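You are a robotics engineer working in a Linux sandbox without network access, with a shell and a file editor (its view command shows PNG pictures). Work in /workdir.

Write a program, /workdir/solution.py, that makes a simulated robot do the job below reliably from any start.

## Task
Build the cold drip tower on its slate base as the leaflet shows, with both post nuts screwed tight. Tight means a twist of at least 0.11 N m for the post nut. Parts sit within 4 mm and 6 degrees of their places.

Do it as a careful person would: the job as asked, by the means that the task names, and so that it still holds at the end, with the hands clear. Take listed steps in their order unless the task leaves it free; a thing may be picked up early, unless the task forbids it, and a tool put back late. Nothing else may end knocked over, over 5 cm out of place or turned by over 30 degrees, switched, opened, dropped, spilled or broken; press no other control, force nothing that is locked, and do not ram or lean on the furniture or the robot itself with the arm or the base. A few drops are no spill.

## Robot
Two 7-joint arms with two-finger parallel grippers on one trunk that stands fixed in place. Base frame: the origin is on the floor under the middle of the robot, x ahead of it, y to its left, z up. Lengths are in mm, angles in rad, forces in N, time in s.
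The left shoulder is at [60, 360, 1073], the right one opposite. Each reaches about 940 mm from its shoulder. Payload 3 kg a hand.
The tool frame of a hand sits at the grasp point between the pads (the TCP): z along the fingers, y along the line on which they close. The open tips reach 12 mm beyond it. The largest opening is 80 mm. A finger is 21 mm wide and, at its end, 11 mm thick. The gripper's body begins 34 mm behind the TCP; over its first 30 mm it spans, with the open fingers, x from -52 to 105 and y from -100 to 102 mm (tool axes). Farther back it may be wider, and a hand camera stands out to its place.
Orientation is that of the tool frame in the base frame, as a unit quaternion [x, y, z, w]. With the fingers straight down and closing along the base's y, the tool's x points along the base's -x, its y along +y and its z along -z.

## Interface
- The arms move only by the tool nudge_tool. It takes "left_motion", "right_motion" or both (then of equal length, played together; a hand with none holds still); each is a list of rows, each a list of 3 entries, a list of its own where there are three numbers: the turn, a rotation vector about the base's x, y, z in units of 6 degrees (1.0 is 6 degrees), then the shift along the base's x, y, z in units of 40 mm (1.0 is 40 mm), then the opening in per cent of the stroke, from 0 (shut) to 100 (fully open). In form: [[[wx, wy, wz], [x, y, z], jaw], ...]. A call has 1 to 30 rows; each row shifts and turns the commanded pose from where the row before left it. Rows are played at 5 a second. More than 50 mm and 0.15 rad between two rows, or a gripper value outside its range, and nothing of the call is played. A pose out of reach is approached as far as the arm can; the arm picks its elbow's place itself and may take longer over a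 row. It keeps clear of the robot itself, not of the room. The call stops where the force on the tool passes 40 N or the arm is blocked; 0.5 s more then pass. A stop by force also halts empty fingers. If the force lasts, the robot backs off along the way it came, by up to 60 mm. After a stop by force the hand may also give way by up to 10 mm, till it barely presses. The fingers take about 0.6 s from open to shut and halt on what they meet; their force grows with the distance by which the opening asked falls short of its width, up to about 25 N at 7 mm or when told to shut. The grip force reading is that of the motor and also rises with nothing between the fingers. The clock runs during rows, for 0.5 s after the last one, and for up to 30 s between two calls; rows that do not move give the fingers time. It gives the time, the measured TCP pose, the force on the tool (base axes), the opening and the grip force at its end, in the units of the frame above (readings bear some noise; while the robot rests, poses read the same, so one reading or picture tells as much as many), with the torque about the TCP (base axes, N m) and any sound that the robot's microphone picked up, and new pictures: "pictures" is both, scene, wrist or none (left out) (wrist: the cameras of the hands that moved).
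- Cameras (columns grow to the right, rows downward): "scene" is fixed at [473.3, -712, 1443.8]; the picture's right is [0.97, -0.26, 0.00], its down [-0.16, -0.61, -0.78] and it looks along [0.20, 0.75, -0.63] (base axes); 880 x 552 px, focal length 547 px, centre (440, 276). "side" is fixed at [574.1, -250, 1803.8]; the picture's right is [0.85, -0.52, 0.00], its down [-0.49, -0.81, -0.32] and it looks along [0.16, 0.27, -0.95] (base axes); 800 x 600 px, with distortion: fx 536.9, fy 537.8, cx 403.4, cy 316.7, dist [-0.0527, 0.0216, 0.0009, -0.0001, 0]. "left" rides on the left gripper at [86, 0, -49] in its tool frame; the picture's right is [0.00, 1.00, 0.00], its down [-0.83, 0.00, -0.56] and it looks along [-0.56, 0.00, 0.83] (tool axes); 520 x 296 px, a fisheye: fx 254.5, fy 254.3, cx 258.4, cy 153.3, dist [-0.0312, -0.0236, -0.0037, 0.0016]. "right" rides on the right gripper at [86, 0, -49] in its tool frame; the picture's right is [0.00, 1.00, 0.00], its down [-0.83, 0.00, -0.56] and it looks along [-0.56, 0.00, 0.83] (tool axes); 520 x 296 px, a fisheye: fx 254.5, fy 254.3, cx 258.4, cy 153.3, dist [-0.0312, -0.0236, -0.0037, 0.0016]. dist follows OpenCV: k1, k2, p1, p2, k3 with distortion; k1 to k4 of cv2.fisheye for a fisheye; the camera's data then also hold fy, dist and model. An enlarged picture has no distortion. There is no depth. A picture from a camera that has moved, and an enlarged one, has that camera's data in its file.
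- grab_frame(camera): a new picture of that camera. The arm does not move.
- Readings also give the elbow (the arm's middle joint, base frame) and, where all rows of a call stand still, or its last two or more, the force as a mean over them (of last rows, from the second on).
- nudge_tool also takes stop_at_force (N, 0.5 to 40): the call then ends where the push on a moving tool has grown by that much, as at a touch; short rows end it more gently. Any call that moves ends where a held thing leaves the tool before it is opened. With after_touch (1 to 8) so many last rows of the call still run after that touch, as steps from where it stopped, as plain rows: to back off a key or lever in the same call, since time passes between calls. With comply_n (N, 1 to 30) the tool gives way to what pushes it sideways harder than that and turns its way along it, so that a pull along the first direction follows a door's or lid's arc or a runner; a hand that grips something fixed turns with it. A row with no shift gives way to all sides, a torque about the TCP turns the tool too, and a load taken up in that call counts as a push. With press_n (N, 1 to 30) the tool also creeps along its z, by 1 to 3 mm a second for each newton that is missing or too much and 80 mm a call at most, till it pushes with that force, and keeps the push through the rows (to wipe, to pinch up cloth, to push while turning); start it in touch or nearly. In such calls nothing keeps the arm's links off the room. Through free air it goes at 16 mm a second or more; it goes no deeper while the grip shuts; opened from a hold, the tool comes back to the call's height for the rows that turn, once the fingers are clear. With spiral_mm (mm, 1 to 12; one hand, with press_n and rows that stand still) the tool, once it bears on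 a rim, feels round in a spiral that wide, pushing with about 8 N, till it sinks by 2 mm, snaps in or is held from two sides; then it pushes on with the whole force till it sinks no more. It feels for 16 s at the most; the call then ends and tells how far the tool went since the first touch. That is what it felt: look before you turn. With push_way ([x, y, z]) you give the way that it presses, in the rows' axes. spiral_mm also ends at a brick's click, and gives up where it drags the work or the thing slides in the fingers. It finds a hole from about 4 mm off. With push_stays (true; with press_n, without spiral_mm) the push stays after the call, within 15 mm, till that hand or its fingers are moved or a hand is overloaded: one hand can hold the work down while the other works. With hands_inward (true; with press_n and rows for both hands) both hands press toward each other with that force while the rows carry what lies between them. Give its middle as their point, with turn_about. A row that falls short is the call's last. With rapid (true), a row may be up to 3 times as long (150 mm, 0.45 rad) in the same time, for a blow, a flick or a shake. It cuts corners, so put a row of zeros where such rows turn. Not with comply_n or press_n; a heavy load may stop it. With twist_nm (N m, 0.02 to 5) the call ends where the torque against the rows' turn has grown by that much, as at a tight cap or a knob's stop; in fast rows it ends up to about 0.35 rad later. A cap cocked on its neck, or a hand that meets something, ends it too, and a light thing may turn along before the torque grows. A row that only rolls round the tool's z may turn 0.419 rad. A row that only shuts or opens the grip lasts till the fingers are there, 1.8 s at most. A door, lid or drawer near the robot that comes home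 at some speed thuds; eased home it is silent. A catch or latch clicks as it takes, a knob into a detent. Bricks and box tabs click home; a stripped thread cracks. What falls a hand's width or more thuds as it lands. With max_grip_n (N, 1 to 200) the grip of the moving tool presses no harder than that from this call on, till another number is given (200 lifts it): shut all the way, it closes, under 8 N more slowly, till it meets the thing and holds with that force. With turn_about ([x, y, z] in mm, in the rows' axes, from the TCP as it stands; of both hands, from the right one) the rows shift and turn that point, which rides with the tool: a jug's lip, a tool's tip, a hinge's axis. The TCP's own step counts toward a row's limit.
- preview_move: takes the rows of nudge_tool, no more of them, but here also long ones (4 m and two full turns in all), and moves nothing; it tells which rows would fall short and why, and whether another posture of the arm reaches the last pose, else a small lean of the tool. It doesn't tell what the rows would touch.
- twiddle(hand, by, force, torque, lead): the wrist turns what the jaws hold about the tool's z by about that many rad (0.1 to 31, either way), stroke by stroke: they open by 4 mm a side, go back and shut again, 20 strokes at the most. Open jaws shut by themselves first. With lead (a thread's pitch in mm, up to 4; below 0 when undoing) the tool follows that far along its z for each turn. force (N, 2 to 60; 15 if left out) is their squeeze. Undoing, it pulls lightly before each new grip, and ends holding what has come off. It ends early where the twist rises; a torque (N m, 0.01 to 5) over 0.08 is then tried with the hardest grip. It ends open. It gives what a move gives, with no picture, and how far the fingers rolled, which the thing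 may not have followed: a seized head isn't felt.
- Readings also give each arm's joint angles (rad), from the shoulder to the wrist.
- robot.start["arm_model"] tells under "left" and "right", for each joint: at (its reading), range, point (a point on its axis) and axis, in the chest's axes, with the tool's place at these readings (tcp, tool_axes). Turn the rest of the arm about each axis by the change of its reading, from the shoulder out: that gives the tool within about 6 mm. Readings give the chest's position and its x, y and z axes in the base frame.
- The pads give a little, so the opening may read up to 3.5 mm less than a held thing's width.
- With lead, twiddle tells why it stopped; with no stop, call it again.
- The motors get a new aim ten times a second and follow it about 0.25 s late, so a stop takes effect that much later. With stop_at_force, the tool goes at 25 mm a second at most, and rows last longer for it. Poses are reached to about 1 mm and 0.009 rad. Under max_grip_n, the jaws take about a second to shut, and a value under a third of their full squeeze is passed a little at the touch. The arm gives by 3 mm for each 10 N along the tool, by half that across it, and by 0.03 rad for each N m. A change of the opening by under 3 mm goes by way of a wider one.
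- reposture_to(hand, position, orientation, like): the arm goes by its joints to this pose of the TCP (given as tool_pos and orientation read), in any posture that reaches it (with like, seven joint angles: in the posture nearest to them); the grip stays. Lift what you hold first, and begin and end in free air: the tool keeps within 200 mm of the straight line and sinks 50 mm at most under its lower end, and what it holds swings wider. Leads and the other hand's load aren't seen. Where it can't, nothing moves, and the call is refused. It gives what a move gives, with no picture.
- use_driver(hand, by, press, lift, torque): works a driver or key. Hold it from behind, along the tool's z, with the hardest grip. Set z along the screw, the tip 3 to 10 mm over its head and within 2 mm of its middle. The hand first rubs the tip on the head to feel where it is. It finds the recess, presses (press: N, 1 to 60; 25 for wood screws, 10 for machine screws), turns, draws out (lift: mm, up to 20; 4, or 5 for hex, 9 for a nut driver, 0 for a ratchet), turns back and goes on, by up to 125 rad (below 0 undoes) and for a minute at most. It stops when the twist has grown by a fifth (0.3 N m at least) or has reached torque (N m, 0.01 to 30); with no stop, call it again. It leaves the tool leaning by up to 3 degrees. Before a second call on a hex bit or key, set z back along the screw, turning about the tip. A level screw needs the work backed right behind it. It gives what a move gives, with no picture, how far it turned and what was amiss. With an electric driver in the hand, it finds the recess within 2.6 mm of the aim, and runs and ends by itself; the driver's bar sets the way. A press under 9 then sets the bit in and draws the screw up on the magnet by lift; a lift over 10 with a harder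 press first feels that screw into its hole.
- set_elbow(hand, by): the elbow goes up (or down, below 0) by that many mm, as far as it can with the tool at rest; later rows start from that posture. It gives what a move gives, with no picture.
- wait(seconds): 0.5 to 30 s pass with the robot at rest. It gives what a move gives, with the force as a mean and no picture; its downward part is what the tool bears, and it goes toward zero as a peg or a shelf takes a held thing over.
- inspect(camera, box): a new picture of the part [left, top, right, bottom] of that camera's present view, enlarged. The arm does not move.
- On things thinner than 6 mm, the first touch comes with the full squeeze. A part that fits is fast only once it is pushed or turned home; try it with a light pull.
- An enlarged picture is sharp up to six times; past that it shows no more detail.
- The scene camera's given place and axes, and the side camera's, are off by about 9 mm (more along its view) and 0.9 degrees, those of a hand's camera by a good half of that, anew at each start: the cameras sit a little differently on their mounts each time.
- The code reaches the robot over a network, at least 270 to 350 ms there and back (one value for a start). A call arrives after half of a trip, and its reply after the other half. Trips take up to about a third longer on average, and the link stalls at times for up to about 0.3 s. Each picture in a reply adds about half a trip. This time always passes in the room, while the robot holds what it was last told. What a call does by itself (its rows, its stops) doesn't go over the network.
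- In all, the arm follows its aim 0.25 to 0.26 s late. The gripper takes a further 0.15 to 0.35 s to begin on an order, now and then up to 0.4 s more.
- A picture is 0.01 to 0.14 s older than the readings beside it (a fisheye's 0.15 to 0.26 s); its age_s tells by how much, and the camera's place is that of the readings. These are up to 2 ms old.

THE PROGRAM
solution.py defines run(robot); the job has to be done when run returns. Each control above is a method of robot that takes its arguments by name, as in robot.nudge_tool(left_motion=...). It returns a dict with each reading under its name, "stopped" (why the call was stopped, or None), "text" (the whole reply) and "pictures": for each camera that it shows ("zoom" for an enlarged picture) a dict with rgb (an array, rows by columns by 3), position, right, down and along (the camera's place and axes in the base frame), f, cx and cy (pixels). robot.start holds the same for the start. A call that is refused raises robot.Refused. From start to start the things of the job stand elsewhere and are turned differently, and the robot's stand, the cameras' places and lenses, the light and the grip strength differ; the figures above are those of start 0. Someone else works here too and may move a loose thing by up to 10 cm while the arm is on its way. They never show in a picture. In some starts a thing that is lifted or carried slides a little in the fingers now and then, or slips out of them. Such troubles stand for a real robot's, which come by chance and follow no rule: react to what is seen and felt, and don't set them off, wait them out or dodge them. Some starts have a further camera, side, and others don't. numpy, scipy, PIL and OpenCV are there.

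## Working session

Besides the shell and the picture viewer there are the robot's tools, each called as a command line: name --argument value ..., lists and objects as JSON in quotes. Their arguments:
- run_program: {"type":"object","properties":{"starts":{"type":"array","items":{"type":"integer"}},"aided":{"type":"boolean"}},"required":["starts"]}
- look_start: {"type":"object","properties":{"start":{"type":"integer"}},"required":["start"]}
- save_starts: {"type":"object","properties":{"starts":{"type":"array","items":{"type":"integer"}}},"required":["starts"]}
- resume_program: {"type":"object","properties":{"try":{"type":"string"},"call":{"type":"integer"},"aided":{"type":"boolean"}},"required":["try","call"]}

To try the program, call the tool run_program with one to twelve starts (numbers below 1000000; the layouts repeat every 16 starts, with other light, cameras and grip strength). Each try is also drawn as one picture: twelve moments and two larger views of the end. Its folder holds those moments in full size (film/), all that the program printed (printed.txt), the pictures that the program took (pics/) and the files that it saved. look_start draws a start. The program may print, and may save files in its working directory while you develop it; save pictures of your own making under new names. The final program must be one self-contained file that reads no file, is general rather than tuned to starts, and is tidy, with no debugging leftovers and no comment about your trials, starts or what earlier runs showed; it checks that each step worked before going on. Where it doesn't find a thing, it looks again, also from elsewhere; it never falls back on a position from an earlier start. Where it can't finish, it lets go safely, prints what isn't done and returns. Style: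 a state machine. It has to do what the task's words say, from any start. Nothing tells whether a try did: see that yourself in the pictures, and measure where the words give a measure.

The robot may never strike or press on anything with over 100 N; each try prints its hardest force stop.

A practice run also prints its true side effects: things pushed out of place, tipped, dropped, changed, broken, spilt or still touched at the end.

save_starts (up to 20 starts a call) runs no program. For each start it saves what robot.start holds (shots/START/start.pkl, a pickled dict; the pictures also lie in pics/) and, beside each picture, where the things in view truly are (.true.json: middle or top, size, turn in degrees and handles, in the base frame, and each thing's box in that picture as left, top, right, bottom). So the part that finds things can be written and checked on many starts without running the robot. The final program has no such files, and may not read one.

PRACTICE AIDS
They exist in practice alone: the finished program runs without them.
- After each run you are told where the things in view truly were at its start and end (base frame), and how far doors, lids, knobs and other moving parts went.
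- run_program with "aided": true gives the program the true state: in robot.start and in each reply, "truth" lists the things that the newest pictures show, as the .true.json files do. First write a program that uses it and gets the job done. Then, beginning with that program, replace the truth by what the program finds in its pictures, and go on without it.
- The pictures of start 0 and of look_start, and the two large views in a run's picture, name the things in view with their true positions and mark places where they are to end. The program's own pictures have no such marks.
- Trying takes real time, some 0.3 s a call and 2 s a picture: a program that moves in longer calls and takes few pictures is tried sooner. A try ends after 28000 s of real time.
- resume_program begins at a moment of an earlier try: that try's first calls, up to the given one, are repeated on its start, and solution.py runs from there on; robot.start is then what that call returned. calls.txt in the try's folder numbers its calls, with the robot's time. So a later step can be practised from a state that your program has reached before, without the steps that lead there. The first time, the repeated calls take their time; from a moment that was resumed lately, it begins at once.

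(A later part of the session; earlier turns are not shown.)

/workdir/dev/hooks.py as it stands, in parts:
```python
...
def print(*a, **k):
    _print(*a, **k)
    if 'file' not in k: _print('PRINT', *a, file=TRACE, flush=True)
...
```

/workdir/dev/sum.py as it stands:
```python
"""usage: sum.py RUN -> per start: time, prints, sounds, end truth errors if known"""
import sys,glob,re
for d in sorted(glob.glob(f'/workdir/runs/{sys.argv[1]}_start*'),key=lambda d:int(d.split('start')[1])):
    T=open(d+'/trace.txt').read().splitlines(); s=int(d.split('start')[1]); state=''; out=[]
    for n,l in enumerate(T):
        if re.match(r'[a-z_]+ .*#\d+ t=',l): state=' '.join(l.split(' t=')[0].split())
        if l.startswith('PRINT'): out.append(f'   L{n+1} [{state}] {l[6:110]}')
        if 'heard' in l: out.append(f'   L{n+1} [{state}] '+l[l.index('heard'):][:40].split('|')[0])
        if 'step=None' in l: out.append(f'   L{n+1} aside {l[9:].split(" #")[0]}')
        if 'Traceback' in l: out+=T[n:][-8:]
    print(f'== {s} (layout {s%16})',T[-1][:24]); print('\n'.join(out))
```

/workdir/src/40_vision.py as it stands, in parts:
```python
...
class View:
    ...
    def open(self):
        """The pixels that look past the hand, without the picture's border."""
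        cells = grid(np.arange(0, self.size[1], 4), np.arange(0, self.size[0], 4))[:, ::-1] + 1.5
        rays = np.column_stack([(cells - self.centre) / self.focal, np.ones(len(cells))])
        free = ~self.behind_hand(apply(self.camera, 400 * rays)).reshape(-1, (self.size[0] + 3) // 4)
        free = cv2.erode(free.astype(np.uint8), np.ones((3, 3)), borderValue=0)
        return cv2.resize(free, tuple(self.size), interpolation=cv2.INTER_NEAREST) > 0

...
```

run_program --starts '[24,25,26,27,28,29,30,31,32,34,36,39]' --aided true

```text
start 24: the program crashed; ended at 1903 s after 579 calls; force stops 0; side effects: none; picture: runs/025_start24/film.png
truly, at the start (base frame, mm): dark post middle [825.0, 185.0, 831.0], turned -90.0 degrees; pale post middle [745.0, 185.0, 819.0], turned -90.0 degrees; tower shelf middle [825.0, -15.0, 763.0], turned -90.0 degrees; dark post middle [825.0, -465.0, 831.0], turned -90.0 degrees; pale post middle [745.0, -465.0, 819.0], turned -90.0 degrees; tower shelf middle [825.0, -265.0, 763.0], turned -90.0 degrees; amber carafe middle [564.0, -168.0, 787.0], turned 10.0 degrees; carafe funnel middle [731.0, 105.0, 756.0], turned -111.0 degrees; brew glass middle [710.0, 25.0, 783.0], turned -90.0 degrees; coffee basket middle [669.0, 189.0, 772.0], turned 111.0 degrees; copper spreader middle [809.0, -408.0, 759.0], turned -106.0 degrees; blue water tank middle [912.0, -411.0, 793.0], turned 68.0 degrees; tank lid middle [673.0, -390.0, 757.0], turned -112.0 degrees; drip needle middle [605.0, -381.0, 799.0], turned -90.0 degrees; post nut middle [878.0, 132.0, 758.0], turned 85.0 degrees; post nut middle [561.0, -428.0, 758.0], turned -51.0 degrees
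truly, at the end (base frame, mm): dark post middle [666.0, -66.0, 837.0], turned -122.0 degrees; pale post middle [665.0, -66.0, 977.0], turned -143.0 degrees; tower shelf middle [665.0, -140.0, 901.0], turned 90.0 degrees; dark post middle [665.0, -214.0, 837.0], turned -57.0 degrees; pale post middle [665.0, -213.0, 977.0], turned -111.0 degrees; tower shelf middle [664.0, -139.0, 1029.0], turned -90.0 degrees; amber carafe middle [665.0, -140.0, 817.0], turned 42.0 degrees; carafe funnel middle [665.0, -140.0, 857.0], turned -63.0 degrees; brew glass middle [665.0, -139.0, 921.0], turned 94.0 degrees; coffee basket middle [665.0, -138.0, 942.0], turned 164.0 degrees; copper spreader middle [665.0, -139.0, 970.0], turned -6.0 degrees; blue water tank middle [664.0, -139.0, 1059.0], turned 144.0 degrees; tank lid middle [664.0, -139.0, 1106.0], turned -94.0 degrees; drip needle middle [665.0, -139.0, 1080.0], turned -119.0 degrees; post nut middle [665.0, -66.0, 1044.0], turned -99.0 degrees; post nut middle [665.0, -213.0, 1044.0], turned -176.0 degrees
approach: the funnel is not where it was
carry: the right hand has lost what it held
carry: the spreader can't be set down as it is held
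carry: the spreader can't be set down as it is held
carry: the spreader can't be set down as it is held
carry: the spreader can't be set down as it is held
carry: the spreader can't be set down as it is held
Traceback (most recent call last):
  File "solution.py", line 2000, in run
    b.run()
    ~~~~~^^
  File "solution.py", line 1547, in run
    state = state()
  File "solution.py", line 1970, in g
    return f(self, *a, **k)
  File "solution.py", line 1824, in review
    for view in self.scout.watch_twice(box_around(spot(base.pose, height), [30, 95, 100]), 330, base)]
                ~~~~~~~~~~~~~~~~~~~~~~^^^^^^^^^^^^^^^^^^^^^^^^^^^^^^^^^^^^^^^^^^^^^^^^^^^^^^^^^^^^^^^
  File "solution.py", line 1162, in watch_twice
    return first + self.watch(points, distance, first, subject)
                   ~~~~~~~~~~^^^^^^^^^^^^^^^^^^^^^^^^^^^^^^^^^^
  File "solution.py", line 1157, in watch
    return [arm.look(points)]
            ~~~~~~~~^^^^^^^^
  File "solution.py", line 1090, in look
    return self.look_at_box([*low, *np.maximum(high, low + 40)])
           ~~~~~~~~~~~~~~~~^^^^^^^^^^^^^^^^^^^^^^^^^^^^^^^^^^^^^
  File "solution.py", line 1935, in _logged
    v = _look(self, box)
  File "solution.py", line 1095, in look_at_box
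    picture = self.robot.inspect(camera=self.name, box=[int(edge) for edge in box])["pictures"]["zoom"]
              ~~~~~~~~~~~~~~~~~~^^^^^^^^^^^^^^^^^^^^^^^^^^^^^^^^^^^^^^^^^^^^^^^^^^^
  File "solution.py", line 1917, in call
    if TAG['clock'] > globals().get('CAP', 1900): raise RuntimeError('time cap')
                                                  ^^^^^^^^^^^^^^^^^^^^^^^^^^^^^^
RuntimeError: time cap

start 25: the simulator could not run this start; take another

start 26: the simulator could not run this start; take another

start 27: the program ran to its end; ended at 1793 s after 537 calls; force stops 0; side effects: none; picture: runs/025_start27/film.png
truly, at the start (base frame, mm): dark post middle [825.0, 235.0, 831.0], turned -90.0 degrees; pale post middle [745.0, 235.0, 819.0], turned -90.0 degrees; tower shelf middle [825.0, 35.0, 763.0], turned -90.0 degrees; dark post middle [825.0, -415.0, 831.0], turned -90.0 degrees; pale post middle [745.0, -415.0, 819.0], turned -90.0 degrees; tower shelf middle [825.0, -215.0, 763.0], turned -90.0 degrees; amber carafe middle [605.0, 65.0, 787.0], turned -90.0 degrees; carafe funnel middle [611.0, 180.0, 756.0], turned 180.0 degrees; brew glass middle [914.0, 109.0, 783.0], turned 39.0 degrees; coffee basket middle [539.0, 138.0, 772.0], turned 173.0 degrees; copper spreader middle [556.0, -38.0, 759.0], turned -65.0 degrees; blue water tank middle [632.0, -463.0, 793.0], turned -61.0 degrees; tank lid middle [541.0, -311.0, 757.0], turned 25.0 degrees; drip needle middle [605.0, -331.0, 799.0], turned -90.0 degrees; post nut middle [849.0, 305.0, 750.0], turned -126.0 degrees; post nut middle [548.0, -141.0, 758.0], turned 162.0 degrees
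truly, at the end (base frame, mm): dark post middle [666.0, -16.0, 837.0], turned -114.0 degrees; pale post middle [666.0, -16.0, 977.0], turned -135.0 degrees; tower shelf middle [665.0, -90.0, 1029.0], turned -90.0 degrees; dark post middle [665.0, -163.0, 837.0], turned -66.0 degrees; pale post middle [664.0, -163.0, 977.0], turned -122.0 degrees; tower shelf middle [666.0, -89.0, 901.0], turned -90.0 degrees; amber carafe middle [664.0, -90.0, 817.0], turned -95.0 degrees; carafe funnel middle [664.0, -89.0, 857.0], turned 140.0 degrees; brew glass middle [665.0, -90.0, 921.0], turned -32.0 degrees; coffee basket middle [665.0, -90.0, 942.0], turned 173.0 degrees; copper spreader middle [665.0, -90.0, 970.0], turned -146.0 degrees; blue water tank middle [666.0, -89.0, 1059.0], turned -53.0 degrees; tank lid middle [666.0, -89.0, 1106.0], turned 57.0 degrees; drip needle middle [665.0, -89.0, 1080.0], turned -138.0 degrees; post nut middle [664.0, -163.0, 1044.0], turned 135.0 degrees; post nut middle [666.0, -16.0, 1044.0], turned -18.0 degrees
the tower is built

start 28: the program ran to its end; ended at 1908 s after 555 calls; force stops 0; side effects: none; picture: runs/025_start28/film.png
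truly, at the start (base frame, mm): dark post middle [825.0, 385.0, 831.0], turned -90.0 degrees; pale post middle [745.0, 385.0, 819.0], turned -90.0 degrees; tower shelf middle [825.0, 185.0, 763.0], turned -90.0 degrees; dark post middle [825.0, -265.0, 831.0], turned -90.0 degrees; pale post middle [745.0, -265.0, 819.0], turned -90.0 degrees; tower shelf middle [825.0, -65.0, 763.0], turned -90.0 degrees; amber carafe middle [685.0, 321.0, 787.0], turned 96.0 degrees; carafe funnel middle [567.0, 216.0, 756.0], turned -17.0 degrees; brew glass middle [888.0, 375.0, 783.0], turned 176.0 degrees; coffee basket middle [591.0, 402.0, 772.0], turned 118.0 degrees; copper spreader middle [736.0, -148.0, 759.0], turned -179.0 degrees; blue water tank middle [562.0, 86.0, 793.0], turned -90.0 degrees; tank lid middle [539.0, -57.0, 757.0], turned 174.0 degrees; drip needle middle [605.0, -181.0, 799.0], turned -90.0 degrees; post nut middle [757.0, 298.0, 758.0], turned -167.0 degrees; post nut middle [898.0, -292.0, 758.0], turned -162.0 degrees
truly, at the end (base frame, mm): dark post middle [665.0, 134.0, 837.0], turned -113.0 degrees; pale post middle [665.0, 134.0, 977.0], turned -129.0 degrees; tower shelf middle [666.0, 61.0, 901.0], turned -90.0 degrees; dark post middle [666.0, -14.0, 837.0], turned -65.0 degrees; pale post middle [666.0, -14.0, 977.0], turned -130.0 degrees; tower shelf middle [665.0, 59.0, 1029.0], turned -90.0 degrees; amber carafe middle [665.0, 61.0, 817.0], turned 45.0 degrees; carafe funnel middle [665.0, 61.0, 857.0], turned -9.0 degrees; brew glass middle [666.0, 61.0, 921.0], turned 120.0 degrees; coffee basket middle [666.0, 61.0, 942.0], turned 112.0 degrees; copper spreader middle [665.0, 60.0, 970.0], turned 108.0 degrees; blue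 water tank middle [665.0, 60.0, 1059.0], turned -134.0 degrees; tank lid middle [664.0, 61.0, 1106.0], turned 150.0 degrees; drip needle middle [665.0, 61.0, 1080.0], turned -138.0 degrees; post nut middle [665.0, 134.0, 1044.0], turned 57.0 degrees; post nut middle [666.0, -14.0, 1044.0], turned 110.0 degrees
verify: the dark post is not seen in its place
approach: the nut is not where it was
the tower is built

start 29: the simulator could not run this start; take another

start 30: the program crashed; ended at 1903 s after 562 calls; force stops 0; side effects: none; picture: runs/025_start30/film.png
truly, at the start (base frame, mm): dark post middle [825.0, 335.0, 831.0], turned -90.0 degrees; pale post middle [745.0, 335.0, 819.0], turned -90.0 degrees; tower shelf middle [825.0, 135.0, 763.0], turned -90.0 degrees; dark post middle [825.0, -315.0, 831.0], turned -90.0 degrees; pale post middle [745.0, -315.0, 819.0], turned -90.0 degrees; tower shelf middle [825.0, -115.0, 763.0], turned -90.0 degrees; amber carafe middle [590.0, 173.0, 787.0], turned 90.0 degrees; carafe funnel middle [544.0, 56.0, 756.0], turned 147.0 degrees; brew glass middle [914.0, 63.0, 783.0], turned -114.0 degrees; coffee basket middle [667.0, 198.0, 772.0], turned -161.0 degrees; copper spreader middle [908.0, -248.0, 759.0], turned 68.0 degrees; blue water tank middle [599.0, -155.0, 793.0], turned -94.0 degrees; tank lid middle [566.0, -291.0, 757.0], turned 114.0 degrees; drip needle middle [605.0, -231.0, 799.0], turned -90.0 degrees; post nut middle [893.0, 309.0, 758.0], turned 170.0 degrees; post nut middle [764.0, -173.0, 758.0], turned -81.0 degrees
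truly, at the end (base frame, mm): dark post middle [665.0, 84.0, 837.0], turned -114.0 degrees; pale post middle [665.0, 84.0, 977.0], turned -154.0 degrees; tower shelf middle [665.0, 11.0, 901.0], turned -90.0 degrees; dark post middle [665.0, -64.0, 837.0], turned -58.0 degrees; pale post middle [665.0, -64.0, 977.0], turned -129.0 degrees; tower shelf middle [665.0, 11.0, 1029.0], turned -90.0 degrees; amber carafe middle [666.0, 10.0, 817.0], turned 54.0 degrees; carafe funnel middle [666.0, 9.0, 857.0], turned 180.0 degrees; brew glass middle [665.0, 10.0, 921.0], turned 84.0 degrees; coffee basket middle [666.0, 10.0, 942.0], turned -153.0 degrees; copper spreader middle [666.0, 10.0, 970.0], turned 140.0 degrees; blue water tank middle [665.0, 11.0, 1059.0], turned -94.0 degrees; tank lid middle [665.0, 10.0, 1106.0], turned 66.0 degrees; drip needle middle [666.0, 10.0, 1080.0], turned -170.0 degrees; post nut middle [665.0, -64.0, 1044.0], turned -6.0 degrees; post nut middle [665.0, 84.0, 1044.0], turned 23.0 degrees
verify: the dark post is not seen in its place
Traceback (most recent call last):
  File "solution.py", line 2000, in run
    b.run()
    ~~~~~^^
  File "solution.py", line 1547, in run
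    state = state()
  File "solution.py", line 1970, in g
    return f(self, *a, **k)
  File "solution.py", line 1833, in finish
    self.scout.make_way(None)
    ~~~~~~~~~~~~~~~~~~~^^^^^^
  File "solution.py", line 1134, in make_way
    other.retire()
    ~~~~~~~~~~~~^^
  File "solution.py", line 1046, in retire
    self.follow(self.rest, last=8.0)
    ~~~~~~~~~~~^^^^^^^^^^^^^^^^^^^^^
  File "solution.py", line 1030, in follow
    self.glide(states, last)
    ~~~~~~~~~~^^^^^^^^^^^^^^
  File "solution.py", line 1013, in glide
    stopped = self.play(tool_poses(np.array(rows)))
  File "solution.py", line 988, in play
    reply = self.robot.nudge_tool(**{self.name + "_motion": rows}, **options)
  File "solution.py", line 1917, in call
    if TAG['clock'] > globals().get('CAP', 1900): raise RuntimeError('time cap')
                                                  ^^^^^^^^^^^^^^^^^^^^^^^^^^^^^^
RuntimeError: time cap

start 31: the simulator could not run this start; take another

start 32: the program ran to its end; ended at 1878 s after 546 calls; force stops 0; side effects: none; picture: runs/025_start32/film.png
truly, at the start (base frame, mm): dark post middle [825.0, 335.0, 831.0], turned -90.0 degrees; pale post middle [745.0, 335.0, 819.0], turned -90.0 degrees; tower shelf middle [825.0, 135.0, 763.0], turned -90.0 degrees; dark post middle [825.0, -315.0, 831.0], turned -90.0 degrees; pale post middle [745.0, -315.0, 819.0], turned -90.0 degrees; tower shelf middle [825.0, -115.0, 763.0], turned -90.0 degrees; amber carafe middle [588.0, 195.0, 787.0], turned 41.0 degrees; carafe funnel middle [541.0, 32.0, 756.0], turned 147.0 degrees; brew glass middle [580.0, 347.0, 783.0], turned -55.0 degrees; coffee basket middle [689.0, 366.0, 772.0], turned 171.0 degrees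; copper spreader middle [665.0, -293.0, 759.0], turned 70.0 degrees; blue water tank middle [710.0, -155.0, 793.0], turned -90.0 degrees; tank lid middle [571.0, -304.0, 757.0], turned 64.0 degrees; drip needle middle [605.0, -231.0, 799.0], turned -90.0 degrees; post nut middle [870.0, 404.0, 750.0], turned 98.0 degrees; post nut middle [890.0, -345.0, 758.0], turned 50.0 degrees
truly, at the end (base frame, mm): dark post middle [666.0, 85.0, 837.0], turned -114.0 degrees; pale post middle [666.0, 84.0, 977.0], turned -141.0 degrees; tower shelf middle [666.0, 11.0, 901.0], turned -90.0 degrees; dark post middle [665.0, -63.0, 837.0], turned -58.0 degrees; pale post middle [665.0, -63.0, 977.0], turned -117.0 degrees; tower shelf middle [665.0, 11.0, 1029.0], turned -91.0 degrees; amber carafe middle [665.0, 10.0, 817.0], turned 70.0 degrees; carafe funnel middle [666.0, 10.0, 857.0], turned 130.0 degrees; brew glass middle [666.0, 11.0, 921.0], turned -57.0 degrees; coffee basket middle [666.0, 11.0, 942.0], turned 171.0 degrees; copper spreader middle [666.0, 11.0, 970.0], turned -10.0 degrees; blue water tank middle [665.0, 12.0, 1059.0], turned -105.0 degrees; tank lid middle [665.0, 11.0, 1106.0], turned 32.0 degrees; drip needle middle [665.0, 11.0, 1080.0], turned -170.0 degrees; post nut middle [665.0, -63.0, 1044.0], turned -26.0 degrees; post nut middle [666.0, 84.0, 1044.0], turned -74.0 degrees
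approach: the carafe is not where it was
the tower is built

start 34: the program crashed; ended at 1902 s after 568 calls; force stops 0; side effects: none; picture: runs/025_start34/film.png
truly, at the start (base frame, mm): dark post middle [825.0, 285.0, 831.0], turned -90.0 degrees; pale post middle [745.0, 285.0, 819.0], turned -90.0 degrees; tower shelf middle [825.0, 85.0, 763.0], turned -90.0 degrees; dark post middle [825.0, -365.0, 831.0], turned -90.0 degrees; pale post middle [745.0, -365.0, 819.0], turned -90.0 degrees; tower shelf middle [825.0, -165.0, 763.0], turned -90.0 degrees; amber carafe middle [611.0, 124.0, 787.0], turned 102.0 degrees; carafe funnel middle [561.0, 269.0, 756.0], turned -58.0 degrees; brew glass middle [910.0, -87.0, 783.0], turned 87.0 degrees; coffee basket middle [720.0, 198.0, 772.0], turned -178.0 degrees; copper spreader middle [606.0, -366.0, 759.0], turned -92.0 degrees; blue water tank middle [554.0, -124.0, 793.0], turned -173.0 degrees; tank lid middle [701.0, -292.0, 757.0], turned 158.0 degrees; drip needle middle [605.0, -281.0, 799.0], turned -90.0 degrees; post nut middle [653.0, 336.0, 758.0], turned 50.0 degrees; post nut middle [534.0, -222.0, 758.0], turned 146.0 degrees
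truly, at the end (base frame, mm): dark post middle [666.0, 34.0, 837.0], turned -114.0 degrees; pale post middle [665.0, 34.0, 977.0], turned -138.0 degrees; tower shelf middle [665.0, -40.0, 1029.0], turned -90.0 degrees; dark post middle [665.0, -114.0, 837.0], turned -66.0 degrees; pale post middle [666.0, -114.0, 977.0], turned -166.0 degrees; tower shelf middle [666.0, -40.0, 901.0], turned -90.0 degrees; amber carafe middle [666.0, -39.0, 817.0], turned 96.0 degrees; carafe funnel middle [666.0, -39.0, 857.0], turned -59.0 degrees; brew glass middle [667.0, -40.0, 921.0], turned -137.0 degrees; coffee basket middle [667.0, -40.0, 942.0], turned -147.0 degrees; copper spreader middle [667.0, -40.0, 970.0], turned -171.0 degrees; blue water tank middle [665.0, -40.0, 1059.0], turned -153.0 degrees; tank lid middle [664.0, -40.0, 1106.0], turned 113.0 degrees; drip needle middle [605.0, -281.0, 799.0], turned -89.0 degrees; post nut middle [665.0, 34.0, 1044.0], turned -98.0 degrees; post nut middle [666.0, -114.0, 1044.0], turned -169.0 degrees
carry: the right hand has lost what it held
approach: the hand met something over the nut
carry: the right hand has lost what it held
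Traceback (most recent call last):
  File "solution.py", line 2000, in run
    b.run()
    ~~~~~^^
  File "solution.py", line 1547, in run
    state = state()
  File "solution.py", line 1968, in g
    self.robot.grab_frame(camera=j.arm.name); TAG['n'] -= 0; P = j.thing.middle
    ~~~~~~~~~~~~~~~~~~~~~^^^^^^^^^^^^^^^^^^^
  File "solution.py", line 1917, in call
    if TAG['clock'] > globals().get('CAP', 1900): raise RuntimeError('time cap')
                                                  ^^^^^^^^^^^^^^^^^^^^^^^^^^^^^^
RuntimeError: time cap

start 36: the program crashed; ended at 1925 s after 510 calls; force stops 0; side effects: none; picture: runs/025_start36/film.png
truly, at the start (base frame, mm): dark post middle [825.0, 335.0, 831.0], turned -90.0 degrees; pale post middle [745.0, 335.0, 819.0], turned -90.0 degrees; tower shelf middle [825.0, 135.0, 763.0], turned -90.0 degrees; dark post middle [825.0, -315.0, 831.0], turned -90.0 degrees; pale post middle [745.0, -315.0, 819.0], turned -90.0 degrees; tower shelf middle [825.0, -115.0, 763.0], turned -90.0 degrees; amber carafe middle [554.0, 60.0, 787.0], turned -94.0 degrees; carafe funnel middle [565.0, 304.0, 756.0], turned 64.0 degrees; brew glass middle [636.0, 172.0, 783.0], turned 66.0 degrees; coffee basket middle [831.0, 402.0, 769.0], turned 85.0 degrees; copper spreader middle [680.0, -274.0, 759.0], turned 2.0 degrees; blue water tank middle [574.0, -293.0, 793.0], turned 104.0 degrees; tank lid middle [558.0, -170.0, 757.0], turned -161.0 degrees; drip needle middle [605.0, -231.0, 799.0], turned -90.0 degrees; post nut middle [699.0, 239.0, 758.0], turned 62.0 degrees; post nut middle [703.0, -354.0, 758.0], turned -27.0 degrees
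truly, at the end (base frame, mm): dark post middle [665.0, 84.0, 837.0], turned -114.0 degrees; pale post middle [665.0, 84.0, 977.0], turned -82.0 degrees; tower shelf middle [666.0, 10.0, 901.0], turned -90.0 degrees; dark post middle [665.0, -64.0, 837.0], turned -58.0 degrees; pale post middle [753.0, 85.0, 808.0], turned 60.0 degrees; tower shelf middle [817.0, 59.0, 762.0], turned 132.0 degrees; amber carafe middle [665.0, 10.0, 817.0], turned -117.0 degrees; carafe funnel middle [665.0, 11.0, 857.0], turned 64.0 degrees; brew glass middle [666.0, 10.0, 921.0], turned 65.0 degrees; coffee basket middle [665.0, 10.0, 942.0], turned 85.0 degrees; copper spreader middle [665.0, 10.0, 970.0], turned -94.0 degrees; blue water tank middle [574.0, -293.0, 793.0], turned 104.0 degrees; tank lid middle [558.0, -170.0, 757.0], turned -161.0 degrees; drip needle middle [605.0, -231.0, 799.0], turned -90.0 degrees; post nut middle [699.0, 239.0, 758.0], turned 62.0 degrees; post nut middle [703.0, -354.0, 758.0], turned -27.0 degrees
verify: the dark post is not seen in its place
insert: the shelf does not enter its seat
verify: the shelf is not seen in its place
Traceback (most recent call last):
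  File "solution.py", line 2000, in run
    b.run()
    ~~~~~^^
  File "solution.py", line 1547, in run
    state = state()
  File "solution.py", line 1970, in g
    return f(self, *a, **k)
  File "solution.py", line 1597, in survey
    self.scout.survey(again=self.surveys > 1)
    ~~~~~~~~~~~~~~~~~^^^^^^^^^^^^^^^^^^^^^^^^
  File "solution.py", line 1249, in survey
    self.take_stock(views, self.room.places(4), again)
    ~~~~~~~~~~~~~~~^^^^^^^^^^^^^^^^^^^^^^^^^^^^^^^^^^^
  File "solution.py", line 1236, in take_stock
    thing, worth = self.identify(guess)
                   ~~~~~~~~~~~~~^^^^^^^
  File "solution.py", line 1216, in identify
    views = self.close_views(guess)
  File "solution.py", line 1203, in close_views
    return self.watch_twice(points, 270, thing) or self.watch_twice(points, 400, thing)
                                                   ~~~~~~~~~~~~~~~~^^^^^^^^^^^^^^^^^^^^
  File "solution.py", line 1161, in watch_twice
    first = self.watch(points, distance, subject=subject)
  File "solution.py", line 1156, in watch
    arm.travel(pose)
    ~~~~~~~~~~^^^^^^
  File "solution.py", line 1035, in travel
    self.follow(pose, last)
    ~~~~~~~~~~~^^^^^^^^^^^^
  File "solution.py", line 1030, in follow
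    self.glide(states, last)
    ~~~~~~~~~~^^^^^^^^^^^^^^
  File "solution.py", line 1013, in glide
    stopped = self.play(tool_poses(np.array(rows)))
  File "solution.py", line 988, in play
    reply = self.robot.nudge_tool(**{self.name + "_motion": rows}, **options)
  File "solution.py", line 1917, in call
    if TAG['clock'] > globals().get('CAP', 1900): raise RuntimeError('time cap')
                                                  ^^^^^^^^^^^^^^^^^^^^^^^^^^^^^^
RuntimeError: time cap

start 39: the program crashed; ended at 1902 s after 550 calls; force stops 0; side effects: none; picture: runs/025_start39/film.png
truly, at the start (base frame, mm): dark post middle [825.0, 335.0, 831.0], turned -90.0 degrees; pale post middle [745.0, 335.0, 819.0], turned -90.0 degrees; tower shelf middle [825.0, 135.0, 763.0], turned -90.0 degrees; dark post middle [825.0, -315.0, 831.0], turned -90.0 degrees; pale post middle [745.0, -315.0, 819.0], turned -90.0 degrees; tower shelf middle [825.0, -115.0, 763.0], turned -90.0 degrees; amber carafe middle [726.0, 261.0, 787.0], turned -41.0 degrees; carafe funnel middle [588.0, 306.0, 756.0], turned 140.0 degrees; brew glass middle [710.0, 175.0, 783.0], turned -90.0 degrees; coffee basket middle [903.0, 116.0, 772.0], turned 77.0 degrees; copper spreader middle [912.0, -285.0, 759.0], turned 34.0 degrees; blue water tank middle [563.0, -88.0, 793.0], turned -170.0 degrees; tank lid middle [570.0, -293.0, 757.0], turned 11.0 degrees; drip needle middle [605.0, -231.0, 799.0], turned -90.0 degrees; post nut middle [605.0, 409.0, 753.0], turned -156.0 degrees; post nut middle [632.0, -147.0, 758.0], turned -14.0 degrees
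truly, at the end (base frame, mm): dark post middle [665.0, 84.0, 837.0], turned -114.0 degrees; pale post middle [665.0, 84.0, 977.0], turned -135.0 degrees; tower shelf middle [665.0, 11.0, 1029.0], turned -90.0 degrees; dark post middle [666.0, -64.0, 837.0], turned -65.0 degrees; pale post middle [666.0, -64.0, 977.0], turned -111.0 degrees; tower shelf middle [666.0, 11.0, 901.0], turned -90.0 degrees; amber carafe middle [666.0, 10.0, 817.0], turned -119.0 degrees; carafe funnel middle [666.0, 9.0, 857.0], turned 140.0 degrees; brew glass middle [666.0, 11.0, 921.0], turned -59.0 degrees; coffee basket middle [666.0, 10.0, 942.0], turned 157.0 degrees; copper spreader middle [666.0, 10.0, 970.0], turned 112.0 degrees; blue water tank middle [665.0, 11.0, 1059.0], turned 108.0 degrees; tank lid middle [665.0, 11.0, 1106.0], turned -45.0 degrees; drip needle middle [665.0, 11.0, 1080.0], turned -170.0 degrees; post nut middle [665.0, 84.0, 1044.0], turned -83.0 degrees; post nut middle [666.0, -64.0, 1044.0], turned 145.0 degrees
Traceback (most recent call last):
  File "solution.py", line 2000, in run
    b.run()
    ~~~~~^^
  File "solution.py", line 1547, in run
    state = state()
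  File "solution.py", line 1968, in g
    self.robot.grab_frame(camera=j.arm.name); TAG['n'] -= 0; P = j.thing.middle
    ~~~~~~~~~~~~~~~~~~~~~^^^^^^^^^^^^^^^^^^^
  File "solution.py", line 1917, in call
    if TAG['clock'] > globals().get('CAP', 1900): raise RuntimeError('time cap')
                                                  ^^^^^^^^^^^^^^^^^^^^^^^^^^^^^^
RuntimeError: time cap
```

```bash
cd /workdir; python3 dev/sum.py 025 | cut -c1-140
```

```text
== 24 (layout 8) END 580 1903.2 332.40172
   L102 [approach funnel #132] approach: the funnel is not where it was
   L304 [carry spreader #287] heard: thud 
   L305 [carry spreader #287] carry: the right hand has lost what it held
   L325 [carry spreader #304] carry: the spreader can't be set down as it is held
   L329 [carry spreader #305] carry: the spreader can't be set down as it is held
   L333 [carry spreader #306] carry: the spreader can't be set down as it is held
   L337 [carry spreader #307] carry: the spreader can't be set down as it is held
   L342 [carry spreader #309] carry: the spreader can't be set down as it is held
    picture = self.robot.inspect(camera=self.name, box=[int(edge) for edge in box])["pictures"]["zoom"]
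              ~~~~~~~~~~~~~~~~~~^^^^^^^^^^^^^^^^^^^^^^^^^^^^^^^^^^^^^^^^^^^^^^^^^^^
  File "solution.py", line 1917, in call
    if TAG['clock'] > globals().get('CAP', 1900): raise RuntimeError('time cap')
                                                  ^^^^^^^^^^^^^^^^^^^^^^^^^^^^^^
RuntimeError: time cap

END 580 1903.2 332.401723589
== 25 (layout 9) survey #39 t=100.1 cpu=1

== 26 (layout 10)     search spreader up=T

== 27 (layout 11) END 537 1793.2 295.01012
   L587 [finish #536] the tower is built
== 28 (layout 12) END 555 1907.6 321.68955
   L103 [verify dark post #141] verify: the dark post is not seen in its place
   L409 [approach nut #392] approach: the nut is not where it was
   L606 [finish #554] the tower is built
== 29 (layout 13)     search dark post up=

== 30 (layout 14) END 563 1902.8 327.07788
   L23 aside glass
   L131 [verify dark post #159] verify: the dark post is not seen in its place
  File "solution.py", line 988, in play
    reply = self.robot.nudge_tool(**{self.name + "_motion": rows}, **options)
  File "solution.py", line 1917, in call
    if TAG['clock'] > globals().get('CAP', 1900): raise RuntimeError('time cap')
                                                  ^^^^^^^^^^^^^^^^^^^^^^^^^^^^^^
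RuntimeError: time cap

END 563 1902.8 327.077889607
== 31 (layout 15)     search dark post up=

== 32 (layout 0) END 546 1878.0 351.88059
   L24 [approach carafe #76] approach: the carafe is not where it was
   L602 [finish #544] the tower is built
== 34 (layout 2) END 569 1902.0 341.88628
   L22 aside glass
   L253 [carry pale post #250] carry: the right hand has lost what it held
   L451 [approach nut #423] approach: the hand met something over the nut
   L564 [carry lid #542] heard: thud 
   L565 [carry lid #542] carry: the right hand has lost what it held
    self.robot.grab_frame(camera=j.arm.name); TAG['n'] -= 0; P = j.thing.middle
    ~~~~~~~~~~~~~~~~~~~~~^^^^^^^^^^^^^^^^^^^
  File "solution.py", line 1917, in call
    if TAG['clock'] > globals().get('CAP', 1900): raise RuntimeError('time cap')
                                                  ^^^^^^^^^^^^^^^^^^^^^^^^^^^^^^
RuntimeError: time cap

END 569 1902.0 341.886280329
== 36 (layout 4) END 511 1925.3 682.30341
   L101 [verify dark post #139] verify: the dark post is not seen in its place
   L373 [insert shelf #305] insert: the shelf does not enter its seat
   L428 [verify shelf #358] verify: the shelf is not seen in its place
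  File "solution.py", line 988, in play
    reply = self.robot.nudge_tool(**{self.name + "_motion": rows}, **options)
  File "solution.py", line 1917, in call
    if TAG['clock'] > globals().get('CAP', 1900): raise RuntimeError('time cap')
                                                  ^^^^^^^^^^^^^^^^^^^^^^^^^^^^^^
RuntimeError: time cap

END 511 1925.3 682.30341871
== 39 (layout 7) END 551 1901.4 313.99245
   L23 aside basket
    self.robot.grab_frame(camera=j.arm.name); TAG['n'] -= 0; P = j.thing.middle
    ~~~~~~~~~~~~~~~~~~~~~^^^^^^^^^^^^^^^^^^^
  File "solution.py", line 1917, in call
    if TAG['clock'] > globals().get('CAP', 1900): raise RuntimeError('time cap')
                                                  ^^^^^^^^^^^^^^^^^^^^^^^^^^^^^^
RuntimeError: time cap

END 551 1901.4 313.992453865
```

```bash
cd /workdir
free -m; dmesg 2>/dev/null | tail -3; ps aux --sort=-rss | head -5 | cut -c1-150; cat > dev/times.py <<'E'
import sys,re,glob,collections
for d in glob.glob(f'/workdir/runs/{sys.argv[1]}*'):
    R=[(m[1],float(m[2]),float(m[3])) for l in open(d+'/trace.txt') if (m:=re.match(r'([a-z_]+) .*#\d+ t=([\d.]+) cpu=(\d+)',l))]
    T=collections.Counter(); C=collections.Counter(); N=collections.Counter()
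    for a,b in zip(R,R[1:]): T[a[0]]+=b[1]-a[1]; C[a[0]]+=b[2]-a[2]; N[a[0]]+=1
    print(d[-12:],' '.join(f"{k}:{N[k]}x={v:.0f}({C[k]:.0f})" for k,v in T.most_common()))
E
python3 dev/times.py 025_start27; python3 dev/times.py 025_start32; python3 dev/times.py 022_start16; ls -la runs/025_start27 runs/025_start25; du -sh runs/025_start27/pics; cat runs/025_start25/printed.txt | tail -3; tail -2 runs/025_start25/calls.txt
```

```text
               total        used        free      shared  buff/cache   available
Mem:            3987         410        3504          13         335        3576
Swap:              0           0           0
USER       PID %CPU %MEM    VSZ   RSS TTY      STAT START   TIME COMMAND
root         1  1.1  0.3  67540 12912 ?        S<Ll 16:29   2:42 /process_api --firecracker-init --addr 0.0.0.0:2024 --max-ws-buffer-size 32768 --bloc
agent    26827  0.0  0.1   7112  4208 ?        R    20:17   0:00 ps aux --sort=-rss
agent    26829  0.0  0.0   7696  3304 ?        S    20:17   0:00 cut -c1-150
/025_start27 approach:18x=460(11) screw:2x=225(1) align:16x=180(24) carry:16x=174(8) release:18x=155(1) survey:1x=140(184) grasp:16x=115(6) get_ready:1x=98(11) insert:16x=87(0) lift:16x=52(11) brace:2x=31(1) tighten:2x=30(1) review:1x=30(8) choose:20x=0(16) verify:18x=0(11)
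/025_start32 approach:19x=467(11) screw:2x=230(2) carry:16x=179(11) align:16x=175(24) release:18x=156(1) survey:1x=136(219) grasp:16x=118(11) get_ready:1x=100(14) insert:16x=89(1) lift:16x=52(5) review:1x=44(10) brace:2x=31(0) tighten:2x=30(0) seek:1x=30(10) recheck:1x=11(3) withdraw:1x=10(0) choose:21x=0(19) recover:1x=0(0) verify:18x=0(10)
/022_start16 survey:3x=441(165) approach:15x=257(7) screw:9x=114(0) carry:13x=104(4) get_ready:1x=98(14) align:13x=81(17) release:14x=68(1) grasp:13x=56(6) insert:13x=51(0) seek:1x=35(12) tighten:1x=31(0) lift:13x=30(3) recheck:2x=26(4) withdraw:2x=9(0) choose:19x=0(13) verify:14x=0(6) recover:2x=0(0)
runs/025_start25:
total 116
drwxr-xr-x  4 agent agent  4096 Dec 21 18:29 .
drwxr-xr-x 63 agent agent  4096 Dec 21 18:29 ..
drwxr-xr-x  2 agent agent  4096 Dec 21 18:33 .link
drwxr-xr-x  2 agent agent  4096 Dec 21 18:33 pics
-rw-r--r--  1 agent agent     0 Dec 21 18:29 printed.txt
-rw-r--r--  1 agent agent 97551 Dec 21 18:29 solution.py
-rw-r--r--  1 agent agent    75 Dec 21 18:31 trace.txt

runs/025_start27:
total 44084
drwxr-xr-x  4 agent agent     4096 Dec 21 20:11 .
drwxr-xr-x 63 agent agent     4096 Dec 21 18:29 ..
-rw-r--r--  1 agent agent    12011 Jan  1  1970 calls.txt
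drwxr-xr-x  2 agent agent     4096 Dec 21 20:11 film
-rw-r--r--  1 agent agent  1758220 Jan  1  1970 film.png
-rw-r--r--  1 agent agent 42840885 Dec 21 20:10 log.pkl
drwxr-xr-x  2 agent agent    16384 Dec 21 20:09 pics
-rw-r--r--  1 agent agent       19 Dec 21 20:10 printed.txt
-rw-r--r--  1 agent agent   323958 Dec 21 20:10 snap.pkl
-rw-r--r--  1 agent agent    97551 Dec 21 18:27 solution.py
-rw-r--r--  1 agent agent    57961 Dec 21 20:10 trace.txt
50M	runs/025_start27/picstail: cannot open 'runs/025_start25/calls.txt' for reading: No such file or directory
```

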